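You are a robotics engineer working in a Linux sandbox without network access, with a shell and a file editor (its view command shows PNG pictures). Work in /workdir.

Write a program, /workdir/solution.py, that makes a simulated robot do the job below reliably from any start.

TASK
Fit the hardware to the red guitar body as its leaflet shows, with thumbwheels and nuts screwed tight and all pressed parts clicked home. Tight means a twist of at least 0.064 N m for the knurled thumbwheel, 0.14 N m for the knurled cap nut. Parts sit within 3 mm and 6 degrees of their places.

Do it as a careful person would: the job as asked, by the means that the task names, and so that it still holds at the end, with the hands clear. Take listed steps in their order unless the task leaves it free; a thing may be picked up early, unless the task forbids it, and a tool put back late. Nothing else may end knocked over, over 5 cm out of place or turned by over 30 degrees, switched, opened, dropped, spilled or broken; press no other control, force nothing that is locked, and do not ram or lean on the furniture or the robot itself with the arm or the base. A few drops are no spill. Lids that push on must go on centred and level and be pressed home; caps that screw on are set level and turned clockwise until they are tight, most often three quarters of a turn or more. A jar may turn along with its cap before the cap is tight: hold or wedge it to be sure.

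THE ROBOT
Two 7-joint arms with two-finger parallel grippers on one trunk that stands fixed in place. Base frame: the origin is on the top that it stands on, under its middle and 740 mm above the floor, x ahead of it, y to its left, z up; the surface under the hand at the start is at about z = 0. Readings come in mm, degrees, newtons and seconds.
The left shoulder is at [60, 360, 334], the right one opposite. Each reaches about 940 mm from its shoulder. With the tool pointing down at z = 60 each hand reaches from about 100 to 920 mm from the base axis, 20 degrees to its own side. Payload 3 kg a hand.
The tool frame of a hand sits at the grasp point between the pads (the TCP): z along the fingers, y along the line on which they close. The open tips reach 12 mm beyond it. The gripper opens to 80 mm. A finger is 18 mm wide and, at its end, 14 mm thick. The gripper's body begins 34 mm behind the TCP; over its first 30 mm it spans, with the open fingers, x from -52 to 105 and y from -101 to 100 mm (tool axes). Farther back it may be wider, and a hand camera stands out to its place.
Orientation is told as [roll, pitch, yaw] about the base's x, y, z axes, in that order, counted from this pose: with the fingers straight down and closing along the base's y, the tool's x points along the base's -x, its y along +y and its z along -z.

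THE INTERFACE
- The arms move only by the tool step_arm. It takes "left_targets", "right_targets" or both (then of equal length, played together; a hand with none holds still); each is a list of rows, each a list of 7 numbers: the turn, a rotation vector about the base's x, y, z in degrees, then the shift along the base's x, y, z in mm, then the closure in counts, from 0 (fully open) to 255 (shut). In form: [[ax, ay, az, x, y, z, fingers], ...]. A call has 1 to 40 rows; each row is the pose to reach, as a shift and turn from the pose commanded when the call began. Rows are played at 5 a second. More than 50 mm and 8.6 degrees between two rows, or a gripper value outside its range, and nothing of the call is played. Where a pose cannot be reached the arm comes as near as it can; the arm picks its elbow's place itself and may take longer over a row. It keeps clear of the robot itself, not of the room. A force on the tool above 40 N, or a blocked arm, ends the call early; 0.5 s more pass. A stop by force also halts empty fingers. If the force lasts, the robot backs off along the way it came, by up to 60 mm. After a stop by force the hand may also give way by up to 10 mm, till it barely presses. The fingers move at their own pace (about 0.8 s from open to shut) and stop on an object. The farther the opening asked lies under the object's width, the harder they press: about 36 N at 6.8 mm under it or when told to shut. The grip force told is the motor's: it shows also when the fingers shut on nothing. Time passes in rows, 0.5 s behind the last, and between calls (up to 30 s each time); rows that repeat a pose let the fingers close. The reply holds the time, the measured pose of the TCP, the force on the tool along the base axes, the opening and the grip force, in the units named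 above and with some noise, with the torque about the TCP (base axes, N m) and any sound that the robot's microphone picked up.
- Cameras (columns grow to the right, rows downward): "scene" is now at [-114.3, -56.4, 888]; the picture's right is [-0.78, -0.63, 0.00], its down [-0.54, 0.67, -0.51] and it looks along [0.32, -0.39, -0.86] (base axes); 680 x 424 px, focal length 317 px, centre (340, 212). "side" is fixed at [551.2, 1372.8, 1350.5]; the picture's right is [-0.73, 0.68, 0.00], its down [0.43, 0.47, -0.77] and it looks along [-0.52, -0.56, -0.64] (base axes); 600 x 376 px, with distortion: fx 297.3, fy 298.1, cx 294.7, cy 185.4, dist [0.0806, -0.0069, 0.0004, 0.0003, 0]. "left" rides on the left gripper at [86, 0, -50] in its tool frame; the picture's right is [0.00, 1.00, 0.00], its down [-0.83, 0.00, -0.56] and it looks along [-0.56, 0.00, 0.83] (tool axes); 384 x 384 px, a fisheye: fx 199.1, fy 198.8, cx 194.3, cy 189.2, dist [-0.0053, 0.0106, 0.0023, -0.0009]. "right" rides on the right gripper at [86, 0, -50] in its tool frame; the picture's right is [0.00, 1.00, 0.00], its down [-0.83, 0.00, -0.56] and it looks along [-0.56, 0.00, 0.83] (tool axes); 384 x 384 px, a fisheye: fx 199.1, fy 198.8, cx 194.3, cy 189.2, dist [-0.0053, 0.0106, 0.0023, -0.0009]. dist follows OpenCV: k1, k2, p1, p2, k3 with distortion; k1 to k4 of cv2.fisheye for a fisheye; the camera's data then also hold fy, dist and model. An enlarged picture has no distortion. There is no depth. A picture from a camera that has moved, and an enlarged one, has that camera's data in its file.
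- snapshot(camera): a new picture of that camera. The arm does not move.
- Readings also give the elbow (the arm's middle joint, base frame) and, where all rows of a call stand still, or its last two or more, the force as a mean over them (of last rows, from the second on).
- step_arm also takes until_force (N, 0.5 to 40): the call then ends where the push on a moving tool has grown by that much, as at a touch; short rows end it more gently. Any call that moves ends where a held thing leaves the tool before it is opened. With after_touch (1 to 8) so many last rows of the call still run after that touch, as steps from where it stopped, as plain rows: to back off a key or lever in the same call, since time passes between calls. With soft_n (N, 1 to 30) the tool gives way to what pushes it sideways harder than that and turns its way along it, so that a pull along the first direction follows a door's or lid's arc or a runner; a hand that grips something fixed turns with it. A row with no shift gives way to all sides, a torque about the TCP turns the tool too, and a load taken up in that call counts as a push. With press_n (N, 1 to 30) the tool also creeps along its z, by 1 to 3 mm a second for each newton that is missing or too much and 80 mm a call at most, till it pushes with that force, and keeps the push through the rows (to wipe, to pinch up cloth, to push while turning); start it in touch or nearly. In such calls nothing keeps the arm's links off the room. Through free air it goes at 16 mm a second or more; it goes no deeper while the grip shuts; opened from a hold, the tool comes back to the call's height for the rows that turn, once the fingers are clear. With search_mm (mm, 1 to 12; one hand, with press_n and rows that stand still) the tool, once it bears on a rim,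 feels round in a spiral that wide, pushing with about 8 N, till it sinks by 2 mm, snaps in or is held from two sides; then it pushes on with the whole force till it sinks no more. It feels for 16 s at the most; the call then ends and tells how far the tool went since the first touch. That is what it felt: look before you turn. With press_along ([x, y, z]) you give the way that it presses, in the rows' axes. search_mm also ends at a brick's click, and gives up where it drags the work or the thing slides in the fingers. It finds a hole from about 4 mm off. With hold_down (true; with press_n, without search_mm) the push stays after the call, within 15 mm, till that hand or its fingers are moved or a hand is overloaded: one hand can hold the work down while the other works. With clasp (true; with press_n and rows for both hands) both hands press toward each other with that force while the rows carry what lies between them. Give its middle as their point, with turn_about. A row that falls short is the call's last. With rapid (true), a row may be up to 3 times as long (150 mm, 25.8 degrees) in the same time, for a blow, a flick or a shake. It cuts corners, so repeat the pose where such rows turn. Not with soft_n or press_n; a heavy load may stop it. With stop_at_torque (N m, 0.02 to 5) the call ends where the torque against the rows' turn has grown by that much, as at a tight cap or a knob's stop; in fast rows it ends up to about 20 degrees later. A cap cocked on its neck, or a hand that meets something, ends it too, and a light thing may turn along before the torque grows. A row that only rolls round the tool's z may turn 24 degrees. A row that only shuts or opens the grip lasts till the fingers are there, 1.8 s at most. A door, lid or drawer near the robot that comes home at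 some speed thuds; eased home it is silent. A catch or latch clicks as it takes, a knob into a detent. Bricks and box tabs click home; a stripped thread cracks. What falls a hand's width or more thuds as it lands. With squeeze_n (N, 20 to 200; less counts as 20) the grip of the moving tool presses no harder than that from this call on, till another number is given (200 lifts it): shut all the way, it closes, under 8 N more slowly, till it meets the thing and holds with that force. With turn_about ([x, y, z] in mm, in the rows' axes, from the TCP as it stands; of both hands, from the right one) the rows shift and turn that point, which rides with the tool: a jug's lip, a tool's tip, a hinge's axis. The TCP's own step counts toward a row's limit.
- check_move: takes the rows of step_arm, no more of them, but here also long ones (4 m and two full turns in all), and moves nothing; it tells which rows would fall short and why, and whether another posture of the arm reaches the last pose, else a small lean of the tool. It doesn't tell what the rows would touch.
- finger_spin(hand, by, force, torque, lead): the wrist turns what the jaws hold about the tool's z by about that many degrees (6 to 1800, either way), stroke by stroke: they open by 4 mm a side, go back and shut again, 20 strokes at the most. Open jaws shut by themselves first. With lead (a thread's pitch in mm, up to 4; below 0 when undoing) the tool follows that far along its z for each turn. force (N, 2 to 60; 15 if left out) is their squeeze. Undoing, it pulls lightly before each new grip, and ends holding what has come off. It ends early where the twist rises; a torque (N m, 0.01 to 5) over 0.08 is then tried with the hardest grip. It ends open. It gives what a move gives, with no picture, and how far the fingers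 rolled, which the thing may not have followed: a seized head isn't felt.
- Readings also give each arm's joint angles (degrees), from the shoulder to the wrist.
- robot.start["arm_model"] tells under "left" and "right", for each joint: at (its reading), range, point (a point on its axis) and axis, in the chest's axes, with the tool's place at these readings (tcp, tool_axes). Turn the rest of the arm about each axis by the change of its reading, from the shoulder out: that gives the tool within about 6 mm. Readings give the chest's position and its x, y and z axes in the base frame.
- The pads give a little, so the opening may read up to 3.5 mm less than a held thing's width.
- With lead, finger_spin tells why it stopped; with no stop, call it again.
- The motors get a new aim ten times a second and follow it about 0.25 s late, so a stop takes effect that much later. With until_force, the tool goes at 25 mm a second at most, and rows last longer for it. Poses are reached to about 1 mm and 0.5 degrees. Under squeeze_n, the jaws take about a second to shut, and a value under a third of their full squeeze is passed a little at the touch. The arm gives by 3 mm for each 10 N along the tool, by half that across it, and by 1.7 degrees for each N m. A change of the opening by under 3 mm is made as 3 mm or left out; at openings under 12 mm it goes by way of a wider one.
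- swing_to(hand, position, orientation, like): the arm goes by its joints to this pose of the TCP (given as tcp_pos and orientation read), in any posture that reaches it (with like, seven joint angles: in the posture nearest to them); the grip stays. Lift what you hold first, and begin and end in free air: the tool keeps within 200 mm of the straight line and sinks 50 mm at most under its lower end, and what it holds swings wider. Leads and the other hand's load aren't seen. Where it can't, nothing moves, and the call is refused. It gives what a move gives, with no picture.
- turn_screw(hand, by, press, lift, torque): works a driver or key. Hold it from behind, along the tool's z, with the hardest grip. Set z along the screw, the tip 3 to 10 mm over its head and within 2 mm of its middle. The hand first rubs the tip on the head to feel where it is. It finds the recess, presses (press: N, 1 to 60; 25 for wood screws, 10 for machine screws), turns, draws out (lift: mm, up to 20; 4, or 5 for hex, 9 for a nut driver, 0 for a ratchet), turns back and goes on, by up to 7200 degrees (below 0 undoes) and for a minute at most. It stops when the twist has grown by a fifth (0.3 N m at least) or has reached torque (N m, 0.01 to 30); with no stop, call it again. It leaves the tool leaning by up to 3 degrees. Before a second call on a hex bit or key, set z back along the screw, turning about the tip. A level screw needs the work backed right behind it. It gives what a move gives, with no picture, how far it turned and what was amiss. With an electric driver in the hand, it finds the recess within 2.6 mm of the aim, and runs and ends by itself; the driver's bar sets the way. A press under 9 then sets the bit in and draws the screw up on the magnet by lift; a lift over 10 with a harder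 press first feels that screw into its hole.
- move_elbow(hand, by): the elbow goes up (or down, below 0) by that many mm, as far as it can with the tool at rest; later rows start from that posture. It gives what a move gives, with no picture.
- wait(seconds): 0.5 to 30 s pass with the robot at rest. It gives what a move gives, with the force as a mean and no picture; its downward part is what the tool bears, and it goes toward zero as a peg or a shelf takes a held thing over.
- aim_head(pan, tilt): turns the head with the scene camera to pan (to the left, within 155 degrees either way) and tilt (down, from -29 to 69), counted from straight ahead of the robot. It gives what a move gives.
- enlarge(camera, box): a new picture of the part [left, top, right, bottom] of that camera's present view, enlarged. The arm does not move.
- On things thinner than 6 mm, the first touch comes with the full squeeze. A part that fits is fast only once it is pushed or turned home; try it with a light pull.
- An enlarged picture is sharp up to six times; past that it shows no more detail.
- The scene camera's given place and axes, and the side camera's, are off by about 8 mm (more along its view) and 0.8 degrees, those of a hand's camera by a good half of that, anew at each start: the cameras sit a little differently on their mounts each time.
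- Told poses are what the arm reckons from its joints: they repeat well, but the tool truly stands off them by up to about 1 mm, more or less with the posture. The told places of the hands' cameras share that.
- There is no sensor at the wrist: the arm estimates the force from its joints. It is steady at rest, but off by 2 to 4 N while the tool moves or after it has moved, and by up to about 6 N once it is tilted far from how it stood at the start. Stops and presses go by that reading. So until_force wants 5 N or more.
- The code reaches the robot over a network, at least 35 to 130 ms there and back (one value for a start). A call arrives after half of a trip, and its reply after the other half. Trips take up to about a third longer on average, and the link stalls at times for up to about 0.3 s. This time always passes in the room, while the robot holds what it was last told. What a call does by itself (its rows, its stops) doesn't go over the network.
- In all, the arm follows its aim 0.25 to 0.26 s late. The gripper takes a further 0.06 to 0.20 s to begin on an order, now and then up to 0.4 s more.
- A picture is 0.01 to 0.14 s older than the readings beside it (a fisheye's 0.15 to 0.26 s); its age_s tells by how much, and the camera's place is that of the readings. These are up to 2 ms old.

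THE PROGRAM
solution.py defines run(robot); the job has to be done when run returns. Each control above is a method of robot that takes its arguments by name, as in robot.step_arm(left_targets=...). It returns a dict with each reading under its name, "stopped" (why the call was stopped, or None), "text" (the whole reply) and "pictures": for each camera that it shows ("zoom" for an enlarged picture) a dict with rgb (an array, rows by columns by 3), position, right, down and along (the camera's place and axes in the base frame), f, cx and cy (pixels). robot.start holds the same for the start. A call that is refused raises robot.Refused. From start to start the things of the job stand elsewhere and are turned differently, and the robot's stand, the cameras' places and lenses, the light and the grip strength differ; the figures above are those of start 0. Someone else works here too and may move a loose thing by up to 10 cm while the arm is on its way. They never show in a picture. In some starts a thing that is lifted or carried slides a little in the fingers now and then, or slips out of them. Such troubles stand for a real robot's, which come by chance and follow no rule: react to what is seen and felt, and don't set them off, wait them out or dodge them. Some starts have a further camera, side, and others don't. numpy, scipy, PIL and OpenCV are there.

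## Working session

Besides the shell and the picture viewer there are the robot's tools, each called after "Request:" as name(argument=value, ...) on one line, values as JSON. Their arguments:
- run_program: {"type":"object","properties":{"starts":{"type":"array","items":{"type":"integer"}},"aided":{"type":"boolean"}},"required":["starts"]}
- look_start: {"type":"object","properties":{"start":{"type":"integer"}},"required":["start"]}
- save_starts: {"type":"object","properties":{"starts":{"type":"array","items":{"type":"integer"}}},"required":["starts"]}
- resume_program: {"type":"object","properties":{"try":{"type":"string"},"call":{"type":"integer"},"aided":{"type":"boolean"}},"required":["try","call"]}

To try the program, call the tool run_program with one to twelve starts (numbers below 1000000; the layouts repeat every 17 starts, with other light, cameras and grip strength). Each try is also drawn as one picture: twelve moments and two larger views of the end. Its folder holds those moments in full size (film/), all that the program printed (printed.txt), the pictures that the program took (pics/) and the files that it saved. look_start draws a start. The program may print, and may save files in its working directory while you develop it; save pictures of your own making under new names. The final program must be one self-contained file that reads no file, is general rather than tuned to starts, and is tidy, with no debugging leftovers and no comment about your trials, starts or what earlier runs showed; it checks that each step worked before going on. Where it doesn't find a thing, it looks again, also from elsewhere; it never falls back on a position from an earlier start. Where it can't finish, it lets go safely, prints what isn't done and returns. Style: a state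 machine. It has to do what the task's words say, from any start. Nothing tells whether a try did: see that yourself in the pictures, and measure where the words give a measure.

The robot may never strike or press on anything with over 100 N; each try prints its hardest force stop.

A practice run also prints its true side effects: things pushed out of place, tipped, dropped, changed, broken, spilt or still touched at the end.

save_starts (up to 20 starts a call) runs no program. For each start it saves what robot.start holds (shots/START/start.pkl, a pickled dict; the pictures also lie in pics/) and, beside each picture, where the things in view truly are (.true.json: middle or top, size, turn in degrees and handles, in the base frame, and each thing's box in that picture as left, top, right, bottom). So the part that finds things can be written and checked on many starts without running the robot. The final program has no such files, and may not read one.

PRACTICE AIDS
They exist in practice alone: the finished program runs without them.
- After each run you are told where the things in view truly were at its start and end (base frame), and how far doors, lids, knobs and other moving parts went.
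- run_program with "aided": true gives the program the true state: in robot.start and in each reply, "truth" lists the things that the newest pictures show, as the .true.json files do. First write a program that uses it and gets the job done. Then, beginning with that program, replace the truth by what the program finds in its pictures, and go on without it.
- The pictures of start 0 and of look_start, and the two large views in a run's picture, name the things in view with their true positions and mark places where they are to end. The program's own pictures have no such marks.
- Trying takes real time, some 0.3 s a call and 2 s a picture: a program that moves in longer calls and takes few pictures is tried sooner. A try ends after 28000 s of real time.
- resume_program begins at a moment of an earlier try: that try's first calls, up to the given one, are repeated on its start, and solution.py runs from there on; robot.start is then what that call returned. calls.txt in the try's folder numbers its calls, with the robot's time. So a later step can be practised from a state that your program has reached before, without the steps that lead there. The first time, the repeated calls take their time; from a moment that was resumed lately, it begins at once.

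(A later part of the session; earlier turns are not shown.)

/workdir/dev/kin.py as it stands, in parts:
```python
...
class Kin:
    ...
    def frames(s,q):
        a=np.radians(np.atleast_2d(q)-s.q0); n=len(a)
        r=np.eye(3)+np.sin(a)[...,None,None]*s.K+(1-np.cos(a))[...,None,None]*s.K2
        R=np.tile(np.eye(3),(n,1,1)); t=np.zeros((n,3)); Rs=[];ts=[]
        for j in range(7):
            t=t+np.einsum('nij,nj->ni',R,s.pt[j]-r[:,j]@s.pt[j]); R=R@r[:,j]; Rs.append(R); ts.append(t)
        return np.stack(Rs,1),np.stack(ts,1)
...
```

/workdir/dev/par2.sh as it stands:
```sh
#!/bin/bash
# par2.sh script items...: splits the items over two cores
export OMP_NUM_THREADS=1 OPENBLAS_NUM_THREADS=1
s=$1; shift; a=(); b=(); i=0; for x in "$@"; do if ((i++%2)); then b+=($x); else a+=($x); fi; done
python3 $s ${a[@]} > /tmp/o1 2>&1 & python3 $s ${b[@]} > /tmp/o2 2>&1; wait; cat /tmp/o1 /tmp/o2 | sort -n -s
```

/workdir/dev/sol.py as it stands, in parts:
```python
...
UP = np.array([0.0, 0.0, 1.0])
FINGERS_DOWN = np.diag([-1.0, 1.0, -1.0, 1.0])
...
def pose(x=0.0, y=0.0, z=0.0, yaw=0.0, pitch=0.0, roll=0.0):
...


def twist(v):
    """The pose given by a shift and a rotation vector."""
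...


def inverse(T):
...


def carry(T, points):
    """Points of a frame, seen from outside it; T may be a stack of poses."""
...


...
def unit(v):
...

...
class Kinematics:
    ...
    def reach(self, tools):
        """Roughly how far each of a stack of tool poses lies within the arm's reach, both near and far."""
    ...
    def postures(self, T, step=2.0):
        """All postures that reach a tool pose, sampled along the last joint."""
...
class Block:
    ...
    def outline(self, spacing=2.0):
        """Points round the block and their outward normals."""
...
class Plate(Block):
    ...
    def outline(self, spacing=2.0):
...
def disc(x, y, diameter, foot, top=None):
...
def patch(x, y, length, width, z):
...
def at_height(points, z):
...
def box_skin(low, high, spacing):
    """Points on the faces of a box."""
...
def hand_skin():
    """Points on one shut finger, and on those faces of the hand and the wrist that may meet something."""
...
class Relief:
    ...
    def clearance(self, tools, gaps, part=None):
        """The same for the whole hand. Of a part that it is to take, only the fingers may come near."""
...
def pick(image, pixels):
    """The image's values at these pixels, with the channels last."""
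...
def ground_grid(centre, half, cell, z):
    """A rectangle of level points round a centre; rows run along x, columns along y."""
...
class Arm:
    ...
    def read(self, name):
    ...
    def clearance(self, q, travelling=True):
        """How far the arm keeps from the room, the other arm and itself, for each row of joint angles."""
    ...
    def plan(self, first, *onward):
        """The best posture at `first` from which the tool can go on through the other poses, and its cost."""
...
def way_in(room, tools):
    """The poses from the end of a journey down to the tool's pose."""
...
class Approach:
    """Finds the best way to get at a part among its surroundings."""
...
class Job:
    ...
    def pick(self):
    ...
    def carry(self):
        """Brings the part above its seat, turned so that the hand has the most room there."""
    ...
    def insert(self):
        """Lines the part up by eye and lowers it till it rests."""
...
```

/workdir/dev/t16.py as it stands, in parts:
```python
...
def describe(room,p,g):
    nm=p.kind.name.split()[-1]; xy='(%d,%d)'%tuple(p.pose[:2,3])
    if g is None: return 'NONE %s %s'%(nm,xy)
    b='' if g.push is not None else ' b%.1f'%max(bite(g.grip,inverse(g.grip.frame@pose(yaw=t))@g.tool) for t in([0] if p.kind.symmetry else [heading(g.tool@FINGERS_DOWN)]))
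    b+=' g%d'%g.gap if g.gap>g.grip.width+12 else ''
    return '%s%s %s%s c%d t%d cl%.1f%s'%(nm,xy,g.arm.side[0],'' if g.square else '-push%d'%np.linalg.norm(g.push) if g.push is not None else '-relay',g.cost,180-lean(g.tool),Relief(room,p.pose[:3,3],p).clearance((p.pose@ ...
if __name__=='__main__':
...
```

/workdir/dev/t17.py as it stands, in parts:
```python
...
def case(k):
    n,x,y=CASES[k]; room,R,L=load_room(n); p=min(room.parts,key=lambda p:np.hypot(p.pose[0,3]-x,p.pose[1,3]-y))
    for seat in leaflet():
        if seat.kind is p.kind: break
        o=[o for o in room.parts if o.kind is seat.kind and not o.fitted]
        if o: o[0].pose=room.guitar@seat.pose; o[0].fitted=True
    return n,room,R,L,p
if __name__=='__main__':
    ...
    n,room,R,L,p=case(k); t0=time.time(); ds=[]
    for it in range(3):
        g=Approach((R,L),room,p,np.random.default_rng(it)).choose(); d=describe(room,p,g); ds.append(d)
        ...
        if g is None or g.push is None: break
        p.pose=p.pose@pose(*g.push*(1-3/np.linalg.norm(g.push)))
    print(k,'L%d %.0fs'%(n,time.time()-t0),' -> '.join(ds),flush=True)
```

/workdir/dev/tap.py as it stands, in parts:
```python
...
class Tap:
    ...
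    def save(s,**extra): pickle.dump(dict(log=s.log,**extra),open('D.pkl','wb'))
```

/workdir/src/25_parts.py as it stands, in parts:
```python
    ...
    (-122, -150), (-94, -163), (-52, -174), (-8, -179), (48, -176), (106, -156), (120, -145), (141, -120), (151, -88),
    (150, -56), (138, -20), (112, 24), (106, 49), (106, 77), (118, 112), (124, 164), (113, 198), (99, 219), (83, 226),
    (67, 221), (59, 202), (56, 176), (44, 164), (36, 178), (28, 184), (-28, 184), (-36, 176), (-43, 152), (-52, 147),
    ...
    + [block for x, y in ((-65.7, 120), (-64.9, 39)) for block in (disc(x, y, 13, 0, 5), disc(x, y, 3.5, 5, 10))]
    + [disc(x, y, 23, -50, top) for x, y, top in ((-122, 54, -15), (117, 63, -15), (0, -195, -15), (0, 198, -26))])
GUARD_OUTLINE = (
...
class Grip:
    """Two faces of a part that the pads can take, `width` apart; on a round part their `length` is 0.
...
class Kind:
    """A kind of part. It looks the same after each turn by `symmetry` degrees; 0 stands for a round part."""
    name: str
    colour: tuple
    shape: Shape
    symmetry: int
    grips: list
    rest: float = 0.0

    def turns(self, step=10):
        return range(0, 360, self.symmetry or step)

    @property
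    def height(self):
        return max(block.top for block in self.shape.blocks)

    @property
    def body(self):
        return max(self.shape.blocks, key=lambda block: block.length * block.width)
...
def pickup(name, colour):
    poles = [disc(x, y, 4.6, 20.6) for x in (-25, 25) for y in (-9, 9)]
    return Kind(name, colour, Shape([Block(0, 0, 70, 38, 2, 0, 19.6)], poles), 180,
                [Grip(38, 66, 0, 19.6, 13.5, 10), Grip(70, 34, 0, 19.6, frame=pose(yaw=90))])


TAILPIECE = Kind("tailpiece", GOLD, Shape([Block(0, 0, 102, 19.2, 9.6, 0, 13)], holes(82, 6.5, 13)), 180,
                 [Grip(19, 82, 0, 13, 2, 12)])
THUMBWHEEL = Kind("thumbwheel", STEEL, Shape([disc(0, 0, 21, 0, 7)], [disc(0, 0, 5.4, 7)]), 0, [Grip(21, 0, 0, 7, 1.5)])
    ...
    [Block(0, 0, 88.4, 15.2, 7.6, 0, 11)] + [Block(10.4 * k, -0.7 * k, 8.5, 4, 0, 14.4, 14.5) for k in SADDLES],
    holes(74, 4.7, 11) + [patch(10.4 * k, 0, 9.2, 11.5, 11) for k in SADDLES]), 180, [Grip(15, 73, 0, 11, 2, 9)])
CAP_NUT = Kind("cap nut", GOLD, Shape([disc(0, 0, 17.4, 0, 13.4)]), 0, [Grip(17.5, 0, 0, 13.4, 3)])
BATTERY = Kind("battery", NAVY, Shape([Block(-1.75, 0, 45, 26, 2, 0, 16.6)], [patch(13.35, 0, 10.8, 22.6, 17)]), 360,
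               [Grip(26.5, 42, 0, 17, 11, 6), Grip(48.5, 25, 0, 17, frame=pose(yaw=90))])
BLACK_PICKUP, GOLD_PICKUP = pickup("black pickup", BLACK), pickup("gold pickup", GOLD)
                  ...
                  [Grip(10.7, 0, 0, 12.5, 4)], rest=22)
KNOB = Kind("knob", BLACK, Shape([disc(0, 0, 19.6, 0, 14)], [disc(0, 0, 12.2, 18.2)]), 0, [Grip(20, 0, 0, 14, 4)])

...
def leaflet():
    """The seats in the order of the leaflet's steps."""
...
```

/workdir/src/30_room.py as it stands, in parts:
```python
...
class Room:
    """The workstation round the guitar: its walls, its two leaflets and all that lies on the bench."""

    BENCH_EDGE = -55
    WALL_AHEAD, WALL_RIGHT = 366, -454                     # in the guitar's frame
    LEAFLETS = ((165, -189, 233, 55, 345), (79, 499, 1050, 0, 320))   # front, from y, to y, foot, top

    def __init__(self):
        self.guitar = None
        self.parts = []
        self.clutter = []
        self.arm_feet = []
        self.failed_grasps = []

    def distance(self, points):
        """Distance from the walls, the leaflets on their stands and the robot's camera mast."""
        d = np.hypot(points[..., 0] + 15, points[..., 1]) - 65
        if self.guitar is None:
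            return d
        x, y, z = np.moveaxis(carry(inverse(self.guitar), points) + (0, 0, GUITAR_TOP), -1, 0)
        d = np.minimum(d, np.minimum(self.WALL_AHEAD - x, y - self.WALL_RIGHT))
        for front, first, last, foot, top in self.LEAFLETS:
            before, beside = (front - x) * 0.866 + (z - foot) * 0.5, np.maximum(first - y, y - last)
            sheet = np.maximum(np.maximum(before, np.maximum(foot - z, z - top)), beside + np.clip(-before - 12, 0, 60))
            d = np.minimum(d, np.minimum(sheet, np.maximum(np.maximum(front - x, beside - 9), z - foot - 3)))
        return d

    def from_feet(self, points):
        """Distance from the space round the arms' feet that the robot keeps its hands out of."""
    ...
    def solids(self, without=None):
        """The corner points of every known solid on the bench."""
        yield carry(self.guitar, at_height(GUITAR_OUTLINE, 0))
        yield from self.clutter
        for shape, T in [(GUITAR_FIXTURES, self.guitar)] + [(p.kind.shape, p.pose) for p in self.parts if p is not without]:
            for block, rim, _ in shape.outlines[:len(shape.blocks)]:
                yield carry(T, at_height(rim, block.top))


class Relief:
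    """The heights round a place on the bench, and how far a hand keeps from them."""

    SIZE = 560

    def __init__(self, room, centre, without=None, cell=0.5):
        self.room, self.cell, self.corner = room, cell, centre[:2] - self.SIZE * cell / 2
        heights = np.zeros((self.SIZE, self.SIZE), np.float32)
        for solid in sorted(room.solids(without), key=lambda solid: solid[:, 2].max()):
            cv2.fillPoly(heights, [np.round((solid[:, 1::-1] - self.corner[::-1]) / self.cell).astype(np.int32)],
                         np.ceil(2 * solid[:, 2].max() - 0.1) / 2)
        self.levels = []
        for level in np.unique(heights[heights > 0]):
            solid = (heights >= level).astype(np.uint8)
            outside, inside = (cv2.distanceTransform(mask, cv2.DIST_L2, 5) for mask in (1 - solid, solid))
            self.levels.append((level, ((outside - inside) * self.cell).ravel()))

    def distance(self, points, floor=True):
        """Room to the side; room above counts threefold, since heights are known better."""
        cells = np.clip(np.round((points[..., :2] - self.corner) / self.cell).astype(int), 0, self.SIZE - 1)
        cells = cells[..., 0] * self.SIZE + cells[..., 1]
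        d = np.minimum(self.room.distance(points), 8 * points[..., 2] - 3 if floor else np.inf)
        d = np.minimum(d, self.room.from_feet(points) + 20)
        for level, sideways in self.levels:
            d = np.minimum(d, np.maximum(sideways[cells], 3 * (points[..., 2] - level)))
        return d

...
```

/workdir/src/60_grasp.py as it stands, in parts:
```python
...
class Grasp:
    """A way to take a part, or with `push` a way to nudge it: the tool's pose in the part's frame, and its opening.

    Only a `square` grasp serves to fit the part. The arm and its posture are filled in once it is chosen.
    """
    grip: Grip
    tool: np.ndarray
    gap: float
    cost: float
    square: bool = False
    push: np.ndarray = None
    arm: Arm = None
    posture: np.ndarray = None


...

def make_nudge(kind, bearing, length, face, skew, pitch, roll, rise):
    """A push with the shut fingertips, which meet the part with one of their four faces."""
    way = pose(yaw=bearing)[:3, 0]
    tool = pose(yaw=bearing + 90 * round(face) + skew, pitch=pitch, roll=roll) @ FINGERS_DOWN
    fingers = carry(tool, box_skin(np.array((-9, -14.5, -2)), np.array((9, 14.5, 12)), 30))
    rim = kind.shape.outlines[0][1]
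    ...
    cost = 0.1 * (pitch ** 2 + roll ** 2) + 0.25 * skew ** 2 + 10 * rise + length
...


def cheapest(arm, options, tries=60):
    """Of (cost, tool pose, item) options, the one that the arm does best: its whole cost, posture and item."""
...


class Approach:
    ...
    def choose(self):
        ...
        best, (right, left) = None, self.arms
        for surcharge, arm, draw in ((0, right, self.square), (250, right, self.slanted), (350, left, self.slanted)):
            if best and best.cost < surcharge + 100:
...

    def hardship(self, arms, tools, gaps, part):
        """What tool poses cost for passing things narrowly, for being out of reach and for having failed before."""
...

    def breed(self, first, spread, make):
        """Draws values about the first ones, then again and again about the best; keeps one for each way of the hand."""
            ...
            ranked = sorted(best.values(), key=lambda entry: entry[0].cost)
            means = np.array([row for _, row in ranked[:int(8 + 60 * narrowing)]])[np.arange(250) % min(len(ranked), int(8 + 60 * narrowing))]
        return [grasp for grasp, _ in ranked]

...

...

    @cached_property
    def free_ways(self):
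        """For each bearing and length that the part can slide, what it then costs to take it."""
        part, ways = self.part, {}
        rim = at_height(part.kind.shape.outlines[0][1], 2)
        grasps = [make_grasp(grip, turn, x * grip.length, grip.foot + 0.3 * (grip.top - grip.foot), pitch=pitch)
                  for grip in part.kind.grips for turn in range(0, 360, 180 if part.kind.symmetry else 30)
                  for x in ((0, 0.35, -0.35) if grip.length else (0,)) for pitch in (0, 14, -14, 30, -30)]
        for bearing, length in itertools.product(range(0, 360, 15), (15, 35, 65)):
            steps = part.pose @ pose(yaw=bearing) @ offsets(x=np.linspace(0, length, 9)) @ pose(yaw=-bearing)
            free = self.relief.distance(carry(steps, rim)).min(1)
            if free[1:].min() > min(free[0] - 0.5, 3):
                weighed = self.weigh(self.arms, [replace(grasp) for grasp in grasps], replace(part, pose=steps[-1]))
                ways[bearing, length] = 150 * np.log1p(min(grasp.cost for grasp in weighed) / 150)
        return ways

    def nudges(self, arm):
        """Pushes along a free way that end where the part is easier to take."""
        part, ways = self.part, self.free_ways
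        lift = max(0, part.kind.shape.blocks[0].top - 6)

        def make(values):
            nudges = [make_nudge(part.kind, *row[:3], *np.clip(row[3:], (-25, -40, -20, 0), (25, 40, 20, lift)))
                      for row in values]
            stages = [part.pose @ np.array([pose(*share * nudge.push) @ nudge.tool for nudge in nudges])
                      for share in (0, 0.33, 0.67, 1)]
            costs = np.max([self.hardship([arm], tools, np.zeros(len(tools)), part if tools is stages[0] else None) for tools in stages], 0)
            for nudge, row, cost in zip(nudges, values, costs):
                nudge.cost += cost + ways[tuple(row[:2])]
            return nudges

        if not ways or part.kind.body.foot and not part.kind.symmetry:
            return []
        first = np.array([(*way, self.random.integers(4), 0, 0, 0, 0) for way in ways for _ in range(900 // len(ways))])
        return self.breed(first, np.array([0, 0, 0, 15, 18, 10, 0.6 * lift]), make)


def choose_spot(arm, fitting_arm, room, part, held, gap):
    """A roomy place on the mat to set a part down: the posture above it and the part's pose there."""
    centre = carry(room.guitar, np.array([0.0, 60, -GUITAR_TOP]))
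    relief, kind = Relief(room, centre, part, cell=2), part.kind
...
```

```bash
cd /workdir && python3 - <<'E'
p='src/25_parts.py'; s=open(p).read()
s=s.replace("(112, 24), (106, 49), (106, 77), (118, 112), (124, 164), (113, 198),","(111, 24), (105, 49), (105, 77), (117, 112), (122, 140), (123, 164), (112, 198),")
s=s.replace("""    + [disc(x, y, 23, -50, top) for x, y, top in ((-122, 54, -15), (117, 63, -15), (0, -195, -15), (0, 198, -26))])""",
"""    + [disc(x, y, 20.5, -50, -21.5) for x, y in ((-122, 54), (117, 63), (0, -195), (0, 198))])""")
s=s.replace('''    """A kind of part. It looks the same after each turn by `symmetry` degrees; 0 stands for a round part."""''',
'''    """A kind of part. It looks the same after each turn by `symmetry` degrees; 0 stands for a round part.

    It is laid out at the height `rest`. A fingertip can drag it by its `crown`.
    """''')
s=s.replace("    rest: float = 0.0\n\n    def turns","    rest: float = 0.0\n    crown: Block = None\n\n    def turns")
s=s.replace("return max(block.top for block in self.shape.blocks)","return max(block.top for block in self.shape.blocks + self.shape.marks)")
s=s.replace("Grip(70, 34, 0, 19.6, frame=pose(yaw=90))])","Grip(70, 34, 0, 19.6, frame=pose(yaw=90))], crown=patch(0, 0, 68, 36, 19.6))")
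s=s.replace("[Grip(19, 82, 0, 13, 2, 12)])","[Grip(19, 82, 0, 13, 2, 12)], crown=patch(0, 0, 94, 17, 13))")
s=s.replace("180, [Grip(15, 73, 0, 11, 2, 9)])","180,\n    [Grip(15, 73, 0, 11, 2, 9)], crown=patch(0, 0, 82, 13, 11))")
s=s.replace("Grip(48.5, 25, 0, 17, frame=pose(yaw=90))])","Grip(48.5, 25, 0, 17, frame=pose(yaw=90))], crown=patch(-2, 0, 43, 24, 17))")
s=s.replace("[Grip(17.5, 0, 0, 13.4, 3)])","[Grip(17.5, 0, 0, 13, 3)])")
s=s.replace("0, [Grip(20, 0, 0, 14, 4)])","0, [Grip(20, 0, 0, 15, 4)],\n            crown=disc(0, 0, 12.2, 18.2))")
open(p,'w').write(s)

p='src/30_room.py'; s=open(p).read()
s=s.replace("366, -454  ","369, -454  ").replace("((165, -189, 233, 55, 345)","((165.5, -189, 233, 56.5, 345)")
s=s.replace('''    def distance(self, points):
        """Distance from the walls, the leaflets on their stands and the robot's camera mast."""''','''    def distance(self, points, graze=0.0):
        """Distance from the walls, the leaflets on their stands and the robot's camera mast.

        The leaflets' card needs less of a margin than the rest, by `graze`.
        """''')
s=s.replace("d = np.minimum(d, np.minimum(sheet, np.maximum(np.maximum(front - x, beside - 9), z - foot - 3)))","stand = np.maximum(np.maximum(front - x - 0.5, beside - 9.5), 3 * (z - foot))\n            d = np.minimum(d, np.minimum(sheet + graze, stand))")
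s=s.replace("for block, rim, _ in shape.outlines[:len(shape.blocks)]:","for block, rim, _ in shape.outlines:")
s=s.replace("SIZE = 560","SIZE = 660").replace("without=None, cell=0.5","without=None, cell=0.6")
s=s.replace("self.room.distance(points), 8 * points","self.room.distance(points, graze=4), 8 * points")
open(p,'w').write(s)

p='src/60_grasp.py'; s=open(p).read()
s=s.replace("    push: np.ndarray = None\n","    push: np.ndarray = None\n    drag: bool = False\n")
s=s.replace("""    Only a `square` grasp serves to fit the part. The arm and its posture are filled in once it is chosen.""","""    Only a `square` grasp serves to fit the part. A nudge meets the part's side or, as a `drag`, its crown.
    The arm and its posture are filled in once it is chosen.""")
a=s.index('def make_nudge'); b=s.index('def cheapest')
s=s[:a]+'''FINGERTIP = box_skin(np.array((-9, 0, 12)), np.array((9, 14.5, 12)), 1.5)


def make_nudge(kind, drag, bearing, length, yaw, pitch, roll, opening, x, y):
    """A stroke with one fingertip, or with both if the `opening` is small; its sign tells which finger.

    A drag meets the part's crown at x, y; a push comes x across the part's middle, at the height y.
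    """
    gap = min(abs(opening), 80) * (abs(opening) > 45)
    tips = (FINGERTIP + (0, gap / 2, 0)) * (1, np.sign(opening), 1) if gap else FINGERTIP * (1, 2, 1) - (0, 14.5, 0)
    tool, stroke = pose(yaw=yaw, pitch=pitch, roll=roll) @ FINGERS_DOWN, pose(yaw=bearing)
    tips = carry(tool, tips)
    shift = -np.r_[tips[:, :2].mean(0), tips[:, 2].min()]
    if drag:
        shift += (x * (kind.crown.length / 2 + 8), y * (kind.crown.width / 2 + 8), 0)
        outside = np.maximum(kind.crown.distance(tips + shift) + 2, 0)
        nearest = np.argmin(100 * outside + tips[:, 2] + 0.01 * tips @ stroke[:3, 0])
        contact = tips[nearest] + shift
        shift[2] += kind.crown.top - contact[2]
        tipping = kind.body.distance(contact + 0.5 * kind.crown.top * stroke[:3, 0])
        cost = 60 + 150 * outside[nearest] + 40 * max(0, tipping + 1) + 10 * contact[2]
    else:
        shift += 12 * x * stroke[:3, 1] + (1.2 + abs(y) * (kind.body.top - 3.7)) * UP
        along, across, height = ((tips + shift) @ stroke[:3, :3]).T
        off_middle = np.abs(across + np.array([[-2.5], [0], [2.5]])) / kind.radius
        ahead = along + kind.radius * np.sqrt(1 - np.minimum(off_middle, 1) ** 2)
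        ahead -= 100 * np.maximum(off_middle - 0.95, 0) + 100 * np.maximum(height - kind.body.top + 2.2, 0)
        glance = off_middle[range(3), ahead.argmax(1)].mean()
        length = min(length, 6 + 7 / (glance + 0.02))
        shift -= (max(ahead[1].max(), along.min()) + 3) * stroke[:3, 0]
        cost = 400 * glance ** 2 + 4 * shift[2] + 150 * max(0, height.min() - kind.body.top + 3)
    tool[:3, 3] = shift
    return Grasp(None, tool, gap, cost + 0.06 * (pitch ** 2 + roll ** 2), push=(length + 3 * (not drag)) * stroke[:3, 0], drag=drag)


'''+s[b:]
a=s.index('    @cached_property\n    def free_ways'); b=s.index('def choose_spot')
s=s[:a]+'''    @cached_property
    def way_to_go(self):
        """A plan that tells how far the part has to slide from each cell till it lies in the open."""
        centre, room = self.part.pose[:3, 3], self.room
        grid = ground_grid(centre, 300, 3, centre[2] + 1)
        free = Relief(room, centre, self.part, cell=1).distance(grid, floor=False) - self.part.kind.body.width / 2
        in_the_open = (free > 35) & (room.distance(grid + 60 * UP) > 90) & (room.from_feet(grid) > 130)
        step = np.float32(np.where(free > -3, 3 + np.clip(6 - free, 0, 6), 300))
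        far = np.float32(~in_the_open) * 1e4
        for _ in range(140):
            straight, diagonal = (cv2.erode(far, cv2.getStructuringElement(shape, (3, 3)))
                                  for shape in (cv2.MORPH_CROSS, cv2.MORPH_RECT))
            far = np.minimum(far, np.minimum(straight + step, diagonal + 1.41 * step))
        return far

    def nudges(self, arm):
        """Strokes along a free way that bring the part nearer to the open."""
        part, kind = self.part, self.part.kind
        rim = carry(part.pose, at_height(kind.body.outline(4)[0], 2))
        touching = min(self.relief.distance(rim).min(), 2)

        def make(values):
            values = np.clip(values, (0, -np.inf, 6, -np.inf, -45, -25, -90, -1.2, -1), (1, np.inf, 90, np.inf, 45, 25, 90, 1.2, 1))
            nudges = [make_nudge(kind, *row) for row in values]
            tools, gaps = part.pose @ np.array([nudge.tool for nudge in nudges]), np.array([nudge.gap for nudge in nudges])
            strokes = np.array([nudge.push for nudge in nudges]) @ part.pose[:3, :3].T
            slides = strokes - 3 * unit(strokes) * (1 - values[:, :1])
            gains = self.way_to_go[100, 100] - pick(self.way_to_go, 100 + slides[:, 1::-1] / 3)[:, 0]
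            free = self.relief.distance(rim + slides[:, None] * np.linspace(0.1, 1, 7)[:, None, None, None]).min((0, 2))
            costs = (np.array([nudge.cost for nudge in nudges]) + 3000 / np.maximum(gains, 2) + 10 * np.maximum(0, 2 - gains)
                     + 100 * np.maximum(0, touching - 0.7 - free))
            worst = self.hardship([arm], tools, gaps, part)
            for share in (1, 0.5, 0.25, 0.75):
                hopeful = costs + worst < 2500
                if hopeful.any():
                    moved = tools[hopeful]
                    moved[:, :3, 3] += share * strokes[hopeful]
                    worst[hopeful] = np.maximum(worst[hopeful], self.hardship([arm], moved, gaps[hopeful], None))
            for nudge, cost in zip(nudges, costs + worst):
                nudge.cost = cost
            return nudges

        ways = [drag for drag, fit in ((0, kind in (THUMBWHEEL, CAP_NUT, KNOB)), (1, kind.crown)) if fit]
        spread = np.array([0, 120, 25, 120, 16, 8, 60, 0.5, 0.5])
        return [nudge for drag in ways for nudge in
                self.breed(np.tile((drag, 0, 25, 0, 0, 0, 0, 0, 0), (3000, 1)), spread, make, 500)]


'''+s[b:]
s=s.replace("def breed(self, first, spread, make):","def breed(self, first, spread, make, brood=250):")
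s=s.replace("""            means = np.array([row for _, row in ranked[:int(8 + 60 * narrowing)]])[np.arange(250) % min(len(ranked), int(8 + 60 * narrowing))]
""","""            means = np.resize([row for _, row in ranked[:int(8 + 60 * narrowing)]], (brood, len(spread)))
""")
s=s.replace("""(350, left, self.slanted)):""","""(350, left, self.slanted),
                                     (550, right, self.nudges), (650, left, self.nudges)):""")
open(p,'w').write(s)
p='dev/t16.py'; s=open(p).read()
s=s.replace("b+=' g%d'%g.gap if g.gap>g.grip.width+12 else ''","b+=' g%d'%g.gap if g.grip is None or g.gap>g.grip.width+12 else ''")
s=s.replace("'-push%d'%np.linalg.norm(g.push)","('-drag%d' if g.drag else '-push%d')%np.linalg.norm(g.push)")
s=s.replace("(1-3/np.linalg.norm(g.push))","(1-3*(not g.drag)/np.linalg.norm(g.push))")
open(p,'w').write(s)
p='dev/t17.py'; s=open(p).read()
a=s.index("    for seat in leaflet():"); b=s.index("    return n,room")
s=s[:a]+s[b:]
s=s.replace("(1-3/np.linalg.norm(g.push))","(1-3*(not g.drag)/np.linalg.norm(g.push))").replace("range(3)","range(7)")
open(p,'w').write(s)
E
python3 dev/build.py; dev/par2.sh dev/t17.py $(seq 0 23)
```

```text
0 L2 12s NONE bridge (116,-473)
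1 L7 30s bridge(197,-421) l-drag30 c926 t4 cl16.6 g69 -> bridge(201,-451) r-relay c733 t52 cl4.8 b4.7 g36
2 L10 29s bridge(188,-395) l-drag24 c984 t13 cl8.7 g48 -> bridge(193,-419) r-relay c722 t38 cl4.8 b5.3 g31
3 L13 50s thumbwheel(210,-453) l-push23 c984 t1 cl5.5 g80 -> thumbwheel(200,-471) r-push34 c1161 t37 cl6.6 g0 -> thumbwheel(179,-495) r-push43 c993 t35 cl4.3 g0 -> thumbwheel(183,-534) r-push55 c947 t25 cl11.5 g0 -> thumbwheel(182,-586) r c207 t0 cl9.0 b5.5
4 L0 2s battery(187,-374) l-relay c648 t11 cl5.1 b4.7 g74
5 L3 12s battery(182,-397) l-relay c772 t12 cl3.8 b3.4
6 L2 13s knob(506,-305) r-drag39 c731 t1 cl4.7 g80 -> knob(478,-333) r-relay c366 t20 cl5.7 b5.2 g41
7 L4 22s knob(454,-406) r-drag12 c946 t15 cl4.2 g0 -> knob(466,-403) r-relay c670 t12 cl1.2 b3.6
8 L10 14s knob(516,-462) r-drag43 c697 t3 cl6.4 g80 -> knob(521,-506) r-relay c292 t4 cl5.9 b5.8
9 L11 18s knob(512,-49) r-drag25 c788 t16 cl4.2 g0 -> knob(520,-25) r-relay c563 t11 cl1.7 b4.5
10 L11 12s knob(525,-260) r-relay c675 t8 cl1.3 b4.3 g80
11 L14 22s knob(522,-381) r-drag40 c797 t15 cl3.0 g0 -> knob(523,-341) r-relay c686 t12 cl1.8 b3.3 g40
12 L15 13s knob(500,-562) r-drag47 c704 t7 cl6.0 g80 -> knob(502,-610) r c164 t0 cl2.0 b9.0
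13 L12 2s knob(515,63) r-relay c643 t11 cl2.8 b3.3 g35
14 L3 21s thumbwheel(500,-566) r-push19 c1145 t18 cl5.5 g0 -> thumbwheel(484,-573) r-relay c1104 t0 cl1.3 b2.0 g80
15 L14 11s thumbwheel(678,-628) r-push16 c1492 t21 cl6.0 g0 -> thumbwheel(668,-635) r-relay c487 t5 cl5.5 b4.7 g80
16 L5 16s nut(519,-260) r-push18 c1310 t12 cl1.3 g0 -> nut(522,-245) l-relay c1210 t11 cl0.6 b2.3
17 L6 7s NONE nut (502,-262)
18 L6 13s nut(405,-102) r-push17 c1151 t21 cl5.9 g0 -> nut(403,-87) r-relay c542 t23 cl5.6 b6.1 g74
19 L13 12s nut(433,-289) r-push19 c936 t3 cl4.0 g0 -> nut(435,-273) r-relay c269 t0 cl5.9 b5.6
20 L9 1s nut(507,-183) r-relay c422 t7 cl3.0 b5.0
21 L11 2s thumbwheel(676,-354) r-relay c609 t41 cl5.0 b4.2 g69
22 L9 2s thumbwheel(656,-629) r-relay c498 t14 cl5.0 b4.6 g58
23 L12 1s nut(398,114) r-relay c410 t0 cl2.2 b6.2
```

```bash
cd /workdir && cat > dev/t19.py <<'E'
import sys,time; sys.path.insert(0,"/workdir/dev")
from t17 import *
np.set_printoptions(precision=1,suppress=True)
n,room,R,L,p=case(int(sys.argv[1])); A=Approach((R,L),room,p,np.random.default_rng(0))
for arm in (R,L):
  for f in (A.slanted,A.nudges):
    gs=sorted(f(arm),key=lambda g:g.cost); print(arm.side,f.__name__,len(gs))
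    for g in gs[:7]:
        T=p.pose@g.tool; W=way_in(room,T); e=Rotation.from_matrix((T@FINGERS_DOWN)[:3,:3]).as_euler('ZYX',degrees=True)
        print('   c%d'%g.cost,T[:3,3],e,'gap%d'%g.gap,'cl%.1f'%A.relief.clearance(T[None],g.gap,p)[0],'reach',arm.kinematics.reach(np.array(W)),'post',[int((np.abs(arm.kinematics.postures(w)[:,4])<115).sum()) for w in W],[round(float(arm.clearance(q,travelling=k==0).max())) if len(q:=arm.kinematics.postures(w)) else None for k,w in enumerate(W)],'plan %.0f'%arm.plan(*W)[1], '' if g.push is None else p.pose[:3,:3]@g.push)
E
python3 dev/t19.py 0
```

```text
right slanted 192
   c8594 [ 150.7 -453.9   15.9] [ 94.1 -31.6  -0. ] gap80 cl-5.5 reach [ 8.6 -7.7 -2.1] post [4, 0, 0] [-79, None, -118] plan inf 
   c9726 [ 150.  -454.7   15.9] [ 93.1 -31.5  -0. ] gap78 cl-6.3 reach [ 7.5 -8.3 -2.4] post [3, 0, 0] [-80, None, -117] plan inf 
   c11204 [ 147.1 -455.4   15.9] [ 99.4 -32.1  -0. ] gap80 cl-7.3 reach [23.8 -0.5  2.1] post [22, 0, 0] [-90, None, -116] plan inf 
   c13018 [ 148.1 -458.9   15.9] [ 93.2 -29.8  -0. ] gap80 cl-5.7 reach [  4.4 -11.5  -5.6] post [2, 0, 0] [-77, -113, -112] plan inf 
   c15028 [ 148.3 -460.5   15.9] [ 90.8 -29.   -0. ] gap80 cl-4.8 reach [ -2.5 -15.4  -8.2] post [0, 0, 0] [None, -110, -112] plan inf 
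   c15069 [ 148.3 -460.6   15.9] [ 90.6 -29.2  -0. ] gap80 cl-5.6 reach [ -1.4 -14.6  -7.5] post [0, 0, 0] [None, -111, -112] plan inf 
   c15831 [ 148.9 -460.4   15.9] [ 89.9 -30.2  -0. ] gap80 cl-8.0 reach [  1.5 -11.8  -4.8] post [1, 0, 0] [-77, -118, -119] plan inf 
right nudges 688
   c269 [ 160.3 -446.3   20.4] [142.1 -29.8  -3.3] gap80 cl9.2 reach [45.4  7.4  3.3] post [63, 7, 0] [-33, -59, -78] plan inf [50.2 22.3 -0. ]
   c272 [ 160.5 -447.    20.3] [141.4 -29.6  -3.1] gap80 cl8.5 reach [44.9  7.1  3.2] post [63, 5, 3] [-34, -64, -60] plan inf [50.2 22.3 -0. ]
   c279 [ 176.1 -430.4   23.2] [119.2 -31.3   0.5] gap67 cl11.2 reach [29.6  3.2  3.1] post [32, 2, 3] [-40, -56, -63] plan inf [28.3 12.6 -0. ]
   c279 [ 178.1 -438.1   25. ] [107.7 -31.6   0.2] gap66 cl14.1 reach [18.3  0.2  3.1] post [19, 0, 1] [-54, None, -54] plan inf [26.1 15.2 -0. ]
   c286 [ 175.6 -434.1   24.2] [115.8 -31.1   0.3] gap68 cl9.2 reach [25.8  1.6  2.2] post [25, 1, 0] [-46, -60, -78] plan inf [25.4 12.5 -0. ]
   c287 [ 175.7 -429.7   23.3] [120.3 -31.7   0.3] gap67 cl8.8 reach [32.5  4.9  4.2] post [39, 3, 2] [-41, -58, -79] plan inf [27.1 12.7 -0. ]
   c290 [ 156.1 -447.2   19.7] [146.4 -30.2  -2.6] gap80 cl5.7 reach [44.4  6.4  2.6] post [63, 5, 0] [-29, -58, -68] plan inf [47.  33.3 -0. ]
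left slanted 193
   c260245 [ 155.  -415.2   16.9] [19.9 56.  -0. ] gap41 cl-53.6 reach [27.4 16.1  7.6] post [38, 33, 27] [34, -10, -30] plan inf 
   c489018 [  97.9 -562.3   16.8] [55.5 42.9 -0. ] gap80 cl-31.2 reach [-58.2 -55.7 -57.5] post [0, 0, 0] [None, None, None] plan inf 
   c492596 [ 152.5 -418.8   19.4] [19.9 49.6 -0. ] gap41 cl-81.4 reach [29.2 17.8  9.6] post [42, 34, 30] [20, -18, -24] plan inf 
   c512183 [ 116.6 -528.4   20.2] [-114.8  -13.8    0. ] gap80 cl-32.6 reach [-79.7 -66.8 -64.2] post [0, 0, 0] [None, None, None] plan inf 
   c515627 [ 112.  -538.2   21. ] [-118.6  -19.     0. ] gap80 cl-34.2 reach [-75.3 -64.9 -63.3] post [0, 0, 0] [None, None, None] plan inf 
   c526378 [ 120.2 -520.9   16.9] [68.2 11.  -0. ] gap80 cl-34.8 reach [-81.2 -66.5 -63.5] post [0, 0, 0] [None, None, None] plan inf 
   c536913 [ 100.  -557.5   17.5] [55.4 35.2 -0. ] gap79 cl-33.0 reach [-64.1 -59.4 -60.4] post [0, 0, 0] [None, None, None] plan inf 
left nudges 691
   c32115 [ 153.4 -480.2   35.1] [166.3 -21.7  25. ] gap76 cl-9.6 reach [-13.  -11.1 -12.8] post [0, 9, 0] [None, -14, None] plan inf [-4.1 -4.4  0. ]
   c36136 [ 151.8 -481.8   35.7] [165.1 -21.9  25. ] gap77 cl-7.1 reach [-16.9 -14.4 -15.8] post [0, 0, 0] [None, None, None] plan inf [-3.9 -4.6  0. ]
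   c37370 [ 153.4 -478.5   32.6] [166.2 -25.4  24.5] gap65 cl-5.1 reach [-18.5 -16.2 -17.8] post [0, 0, 0] [None, None, None] plan inf [-0.7 -9.4  0. ]
   c43364 [ 151.7 -479.3   33.3] [165.  -24.4  24.3] gap65 cl-6.1 reach [-20.3 -17.5 -18.8] post [0, 0, 0] [None, None, None] plan inf [-2.1 -8.6  0. ]
   c49527 [ 196.6 -400.6   17.2] [128.1  -5.2   5.9] gap80 cl-13.9 reach [-15.8   3.2   7.6] post [0, 34, 31] [None, 25, 6] plan inf [-9.9  9.9 -0. ]
   c54962 [ 196.  -400.1   16.6] [128.7  -3.1   6.6] gap79 cl-20.8 reach [-7.1 11.5 15.7] post [26, 37, 36] [14, 22, 4] plan 171 [-15.7  24.9  -0. ]
   c60035 [ 195.7 -399.9   16.4] [129.   -2.4   6.9] gap79 cl-23.3 reach [-3.9 14.6 18.6] post [29, 37, 36] [13, 21, 3] plan 165 [-17.2  23.2  -0. ]
```

```bash
cd /workdir && cat > dev/t20.py <<'E'
import sys,time; sys.path.insert(0,"/workdir/dev")
from t17 import *
np.set_printoptions(precision=2,suppress=True)
n,room,R,L,p=case(0); room.guitar=None; rng=np.random.default_rng(0); K=R.kinematics; D=[]
for i in range(2500):
    r,z=rng.uniform(100,330),rng.choice([15,50,140]); a=rng.uniform(-100,0)
    tilt=twist((0,0,0,rng.normal(0,15),rng.uniform(-10,55),0))
    T=pose(60,-360,yaw=a)@pose(r,0,z)@tilt@pose(yaw=180+rng.normal(0,40))@FINGERS_DOWN
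    if room.from_feet(carry(T,hand_skin()[1])).min()<0: continue
    q=K.postures(T,3); q=q[np.abs(q[:,4])<115]
    c=R.clearance(q,travelling=False).max() if len(q) else -99
    F=(T@inverse(K.TOOL))[:3,3]-K.shoulder[:3,3]; u=unit(F[:2])
    D.append((c,K.reach(T[None])[0],np.hypot(*F[:2]),F[2],-T[:2,2]@u,abs(T[0,2]*u[1]-T[1,2]*u[0]),T[2,2]))
D=np.array(D); np.save('/tmp/D.npy',D); ok=D[:,0]>3
print(len(D),ok.mean(),'proxy>3 acc',((D[:,1]>3)==ok).mean(),'false ok',((D[:,1]>3)&~ok).mean(),'false no',((D[:,1]<=3)&ok).mean())
m=(D[:,1]>3)&(D[:,0]>-60)&(D[:,0]<18)
for cols in([2],[2,3],[2,4],[2,3,4],[2,3,4,5]):
    X=np.c_[np.ones(len(D)),D[:,cols]]; w=np.linalg.lstsq(X[m],D[m,0],rcond=None)[0]; P=np.minimum(X@w,D[:,1])
    print(cols,w,'rms',np.std((X@w-D[:,0])[m]).round(1),'false ok',((P>3)&~ok).mean().round(3),'false no',((P<=3)&ok).mean().round(3))
for lo in range(160,320,10):
    s=(D[:,2]>lo)&(D[:,2]<=lo+10); print(lo,s.sum(),ok[s].mean().round(2),ok[s&(D[:,1]>3)].mean().round(2),end=' | ')
E
python3 dev/t20.py 2>&1 | grep -v Warn
```

```text
  s=(D[:,2]>lo)&(D[:,2]<=lo+10); print(lo,s.sum(),ok[s].mean().round(2),ok[s&(D[:,1]>3)].mean().round(2),end=' | ')
  ret = ret.dtype.type(ret / rcount)
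2004 0.8468063872255489 proxy>3 acc 0.9106786427145709 false ok 0.03493013972055888 false no 0.05439121756487026
[2] [-200.66    0.69] rms 22.7 false ok 0.0 false no 0.254
[2, 3] [-277.78    0.91   -0.18] rms 19.3 false ok 0.001 false no 0.217
[2, 4] [-244.88    0.76   52.19] rms 18.5 false ok 0.001 false no 0.259
[2, 3, 4] [-266.51    0.84   -0.08   37.84] rms 18.1 false ok 0.002 false no 0.244
[2, 3, 4, 5] [-264.54    0.84   -0.08   36.11  -10.13] rms 18.0 false ok 0.002 false no 0.244
160 13 0.0 nan | 170 22 0.05 nan | 180 19 0.21 nan | 190 27 0.44 nan | 200 35 0.51 nan | 210 33 0.45 nan | 220 53 0.45 1.0 | 230 57 0.44 0.8 | 240 56 0.46 0.71 | 250 91 0.42 0.67 | 260 92 0.65 0.77 | 270 126 0.85 0.85 | 280 101 0.92 0.92 | 290 120 0.99 0.99 | 300 92 1.0 1.0 | 310 104 1.0 1.0 | 
```

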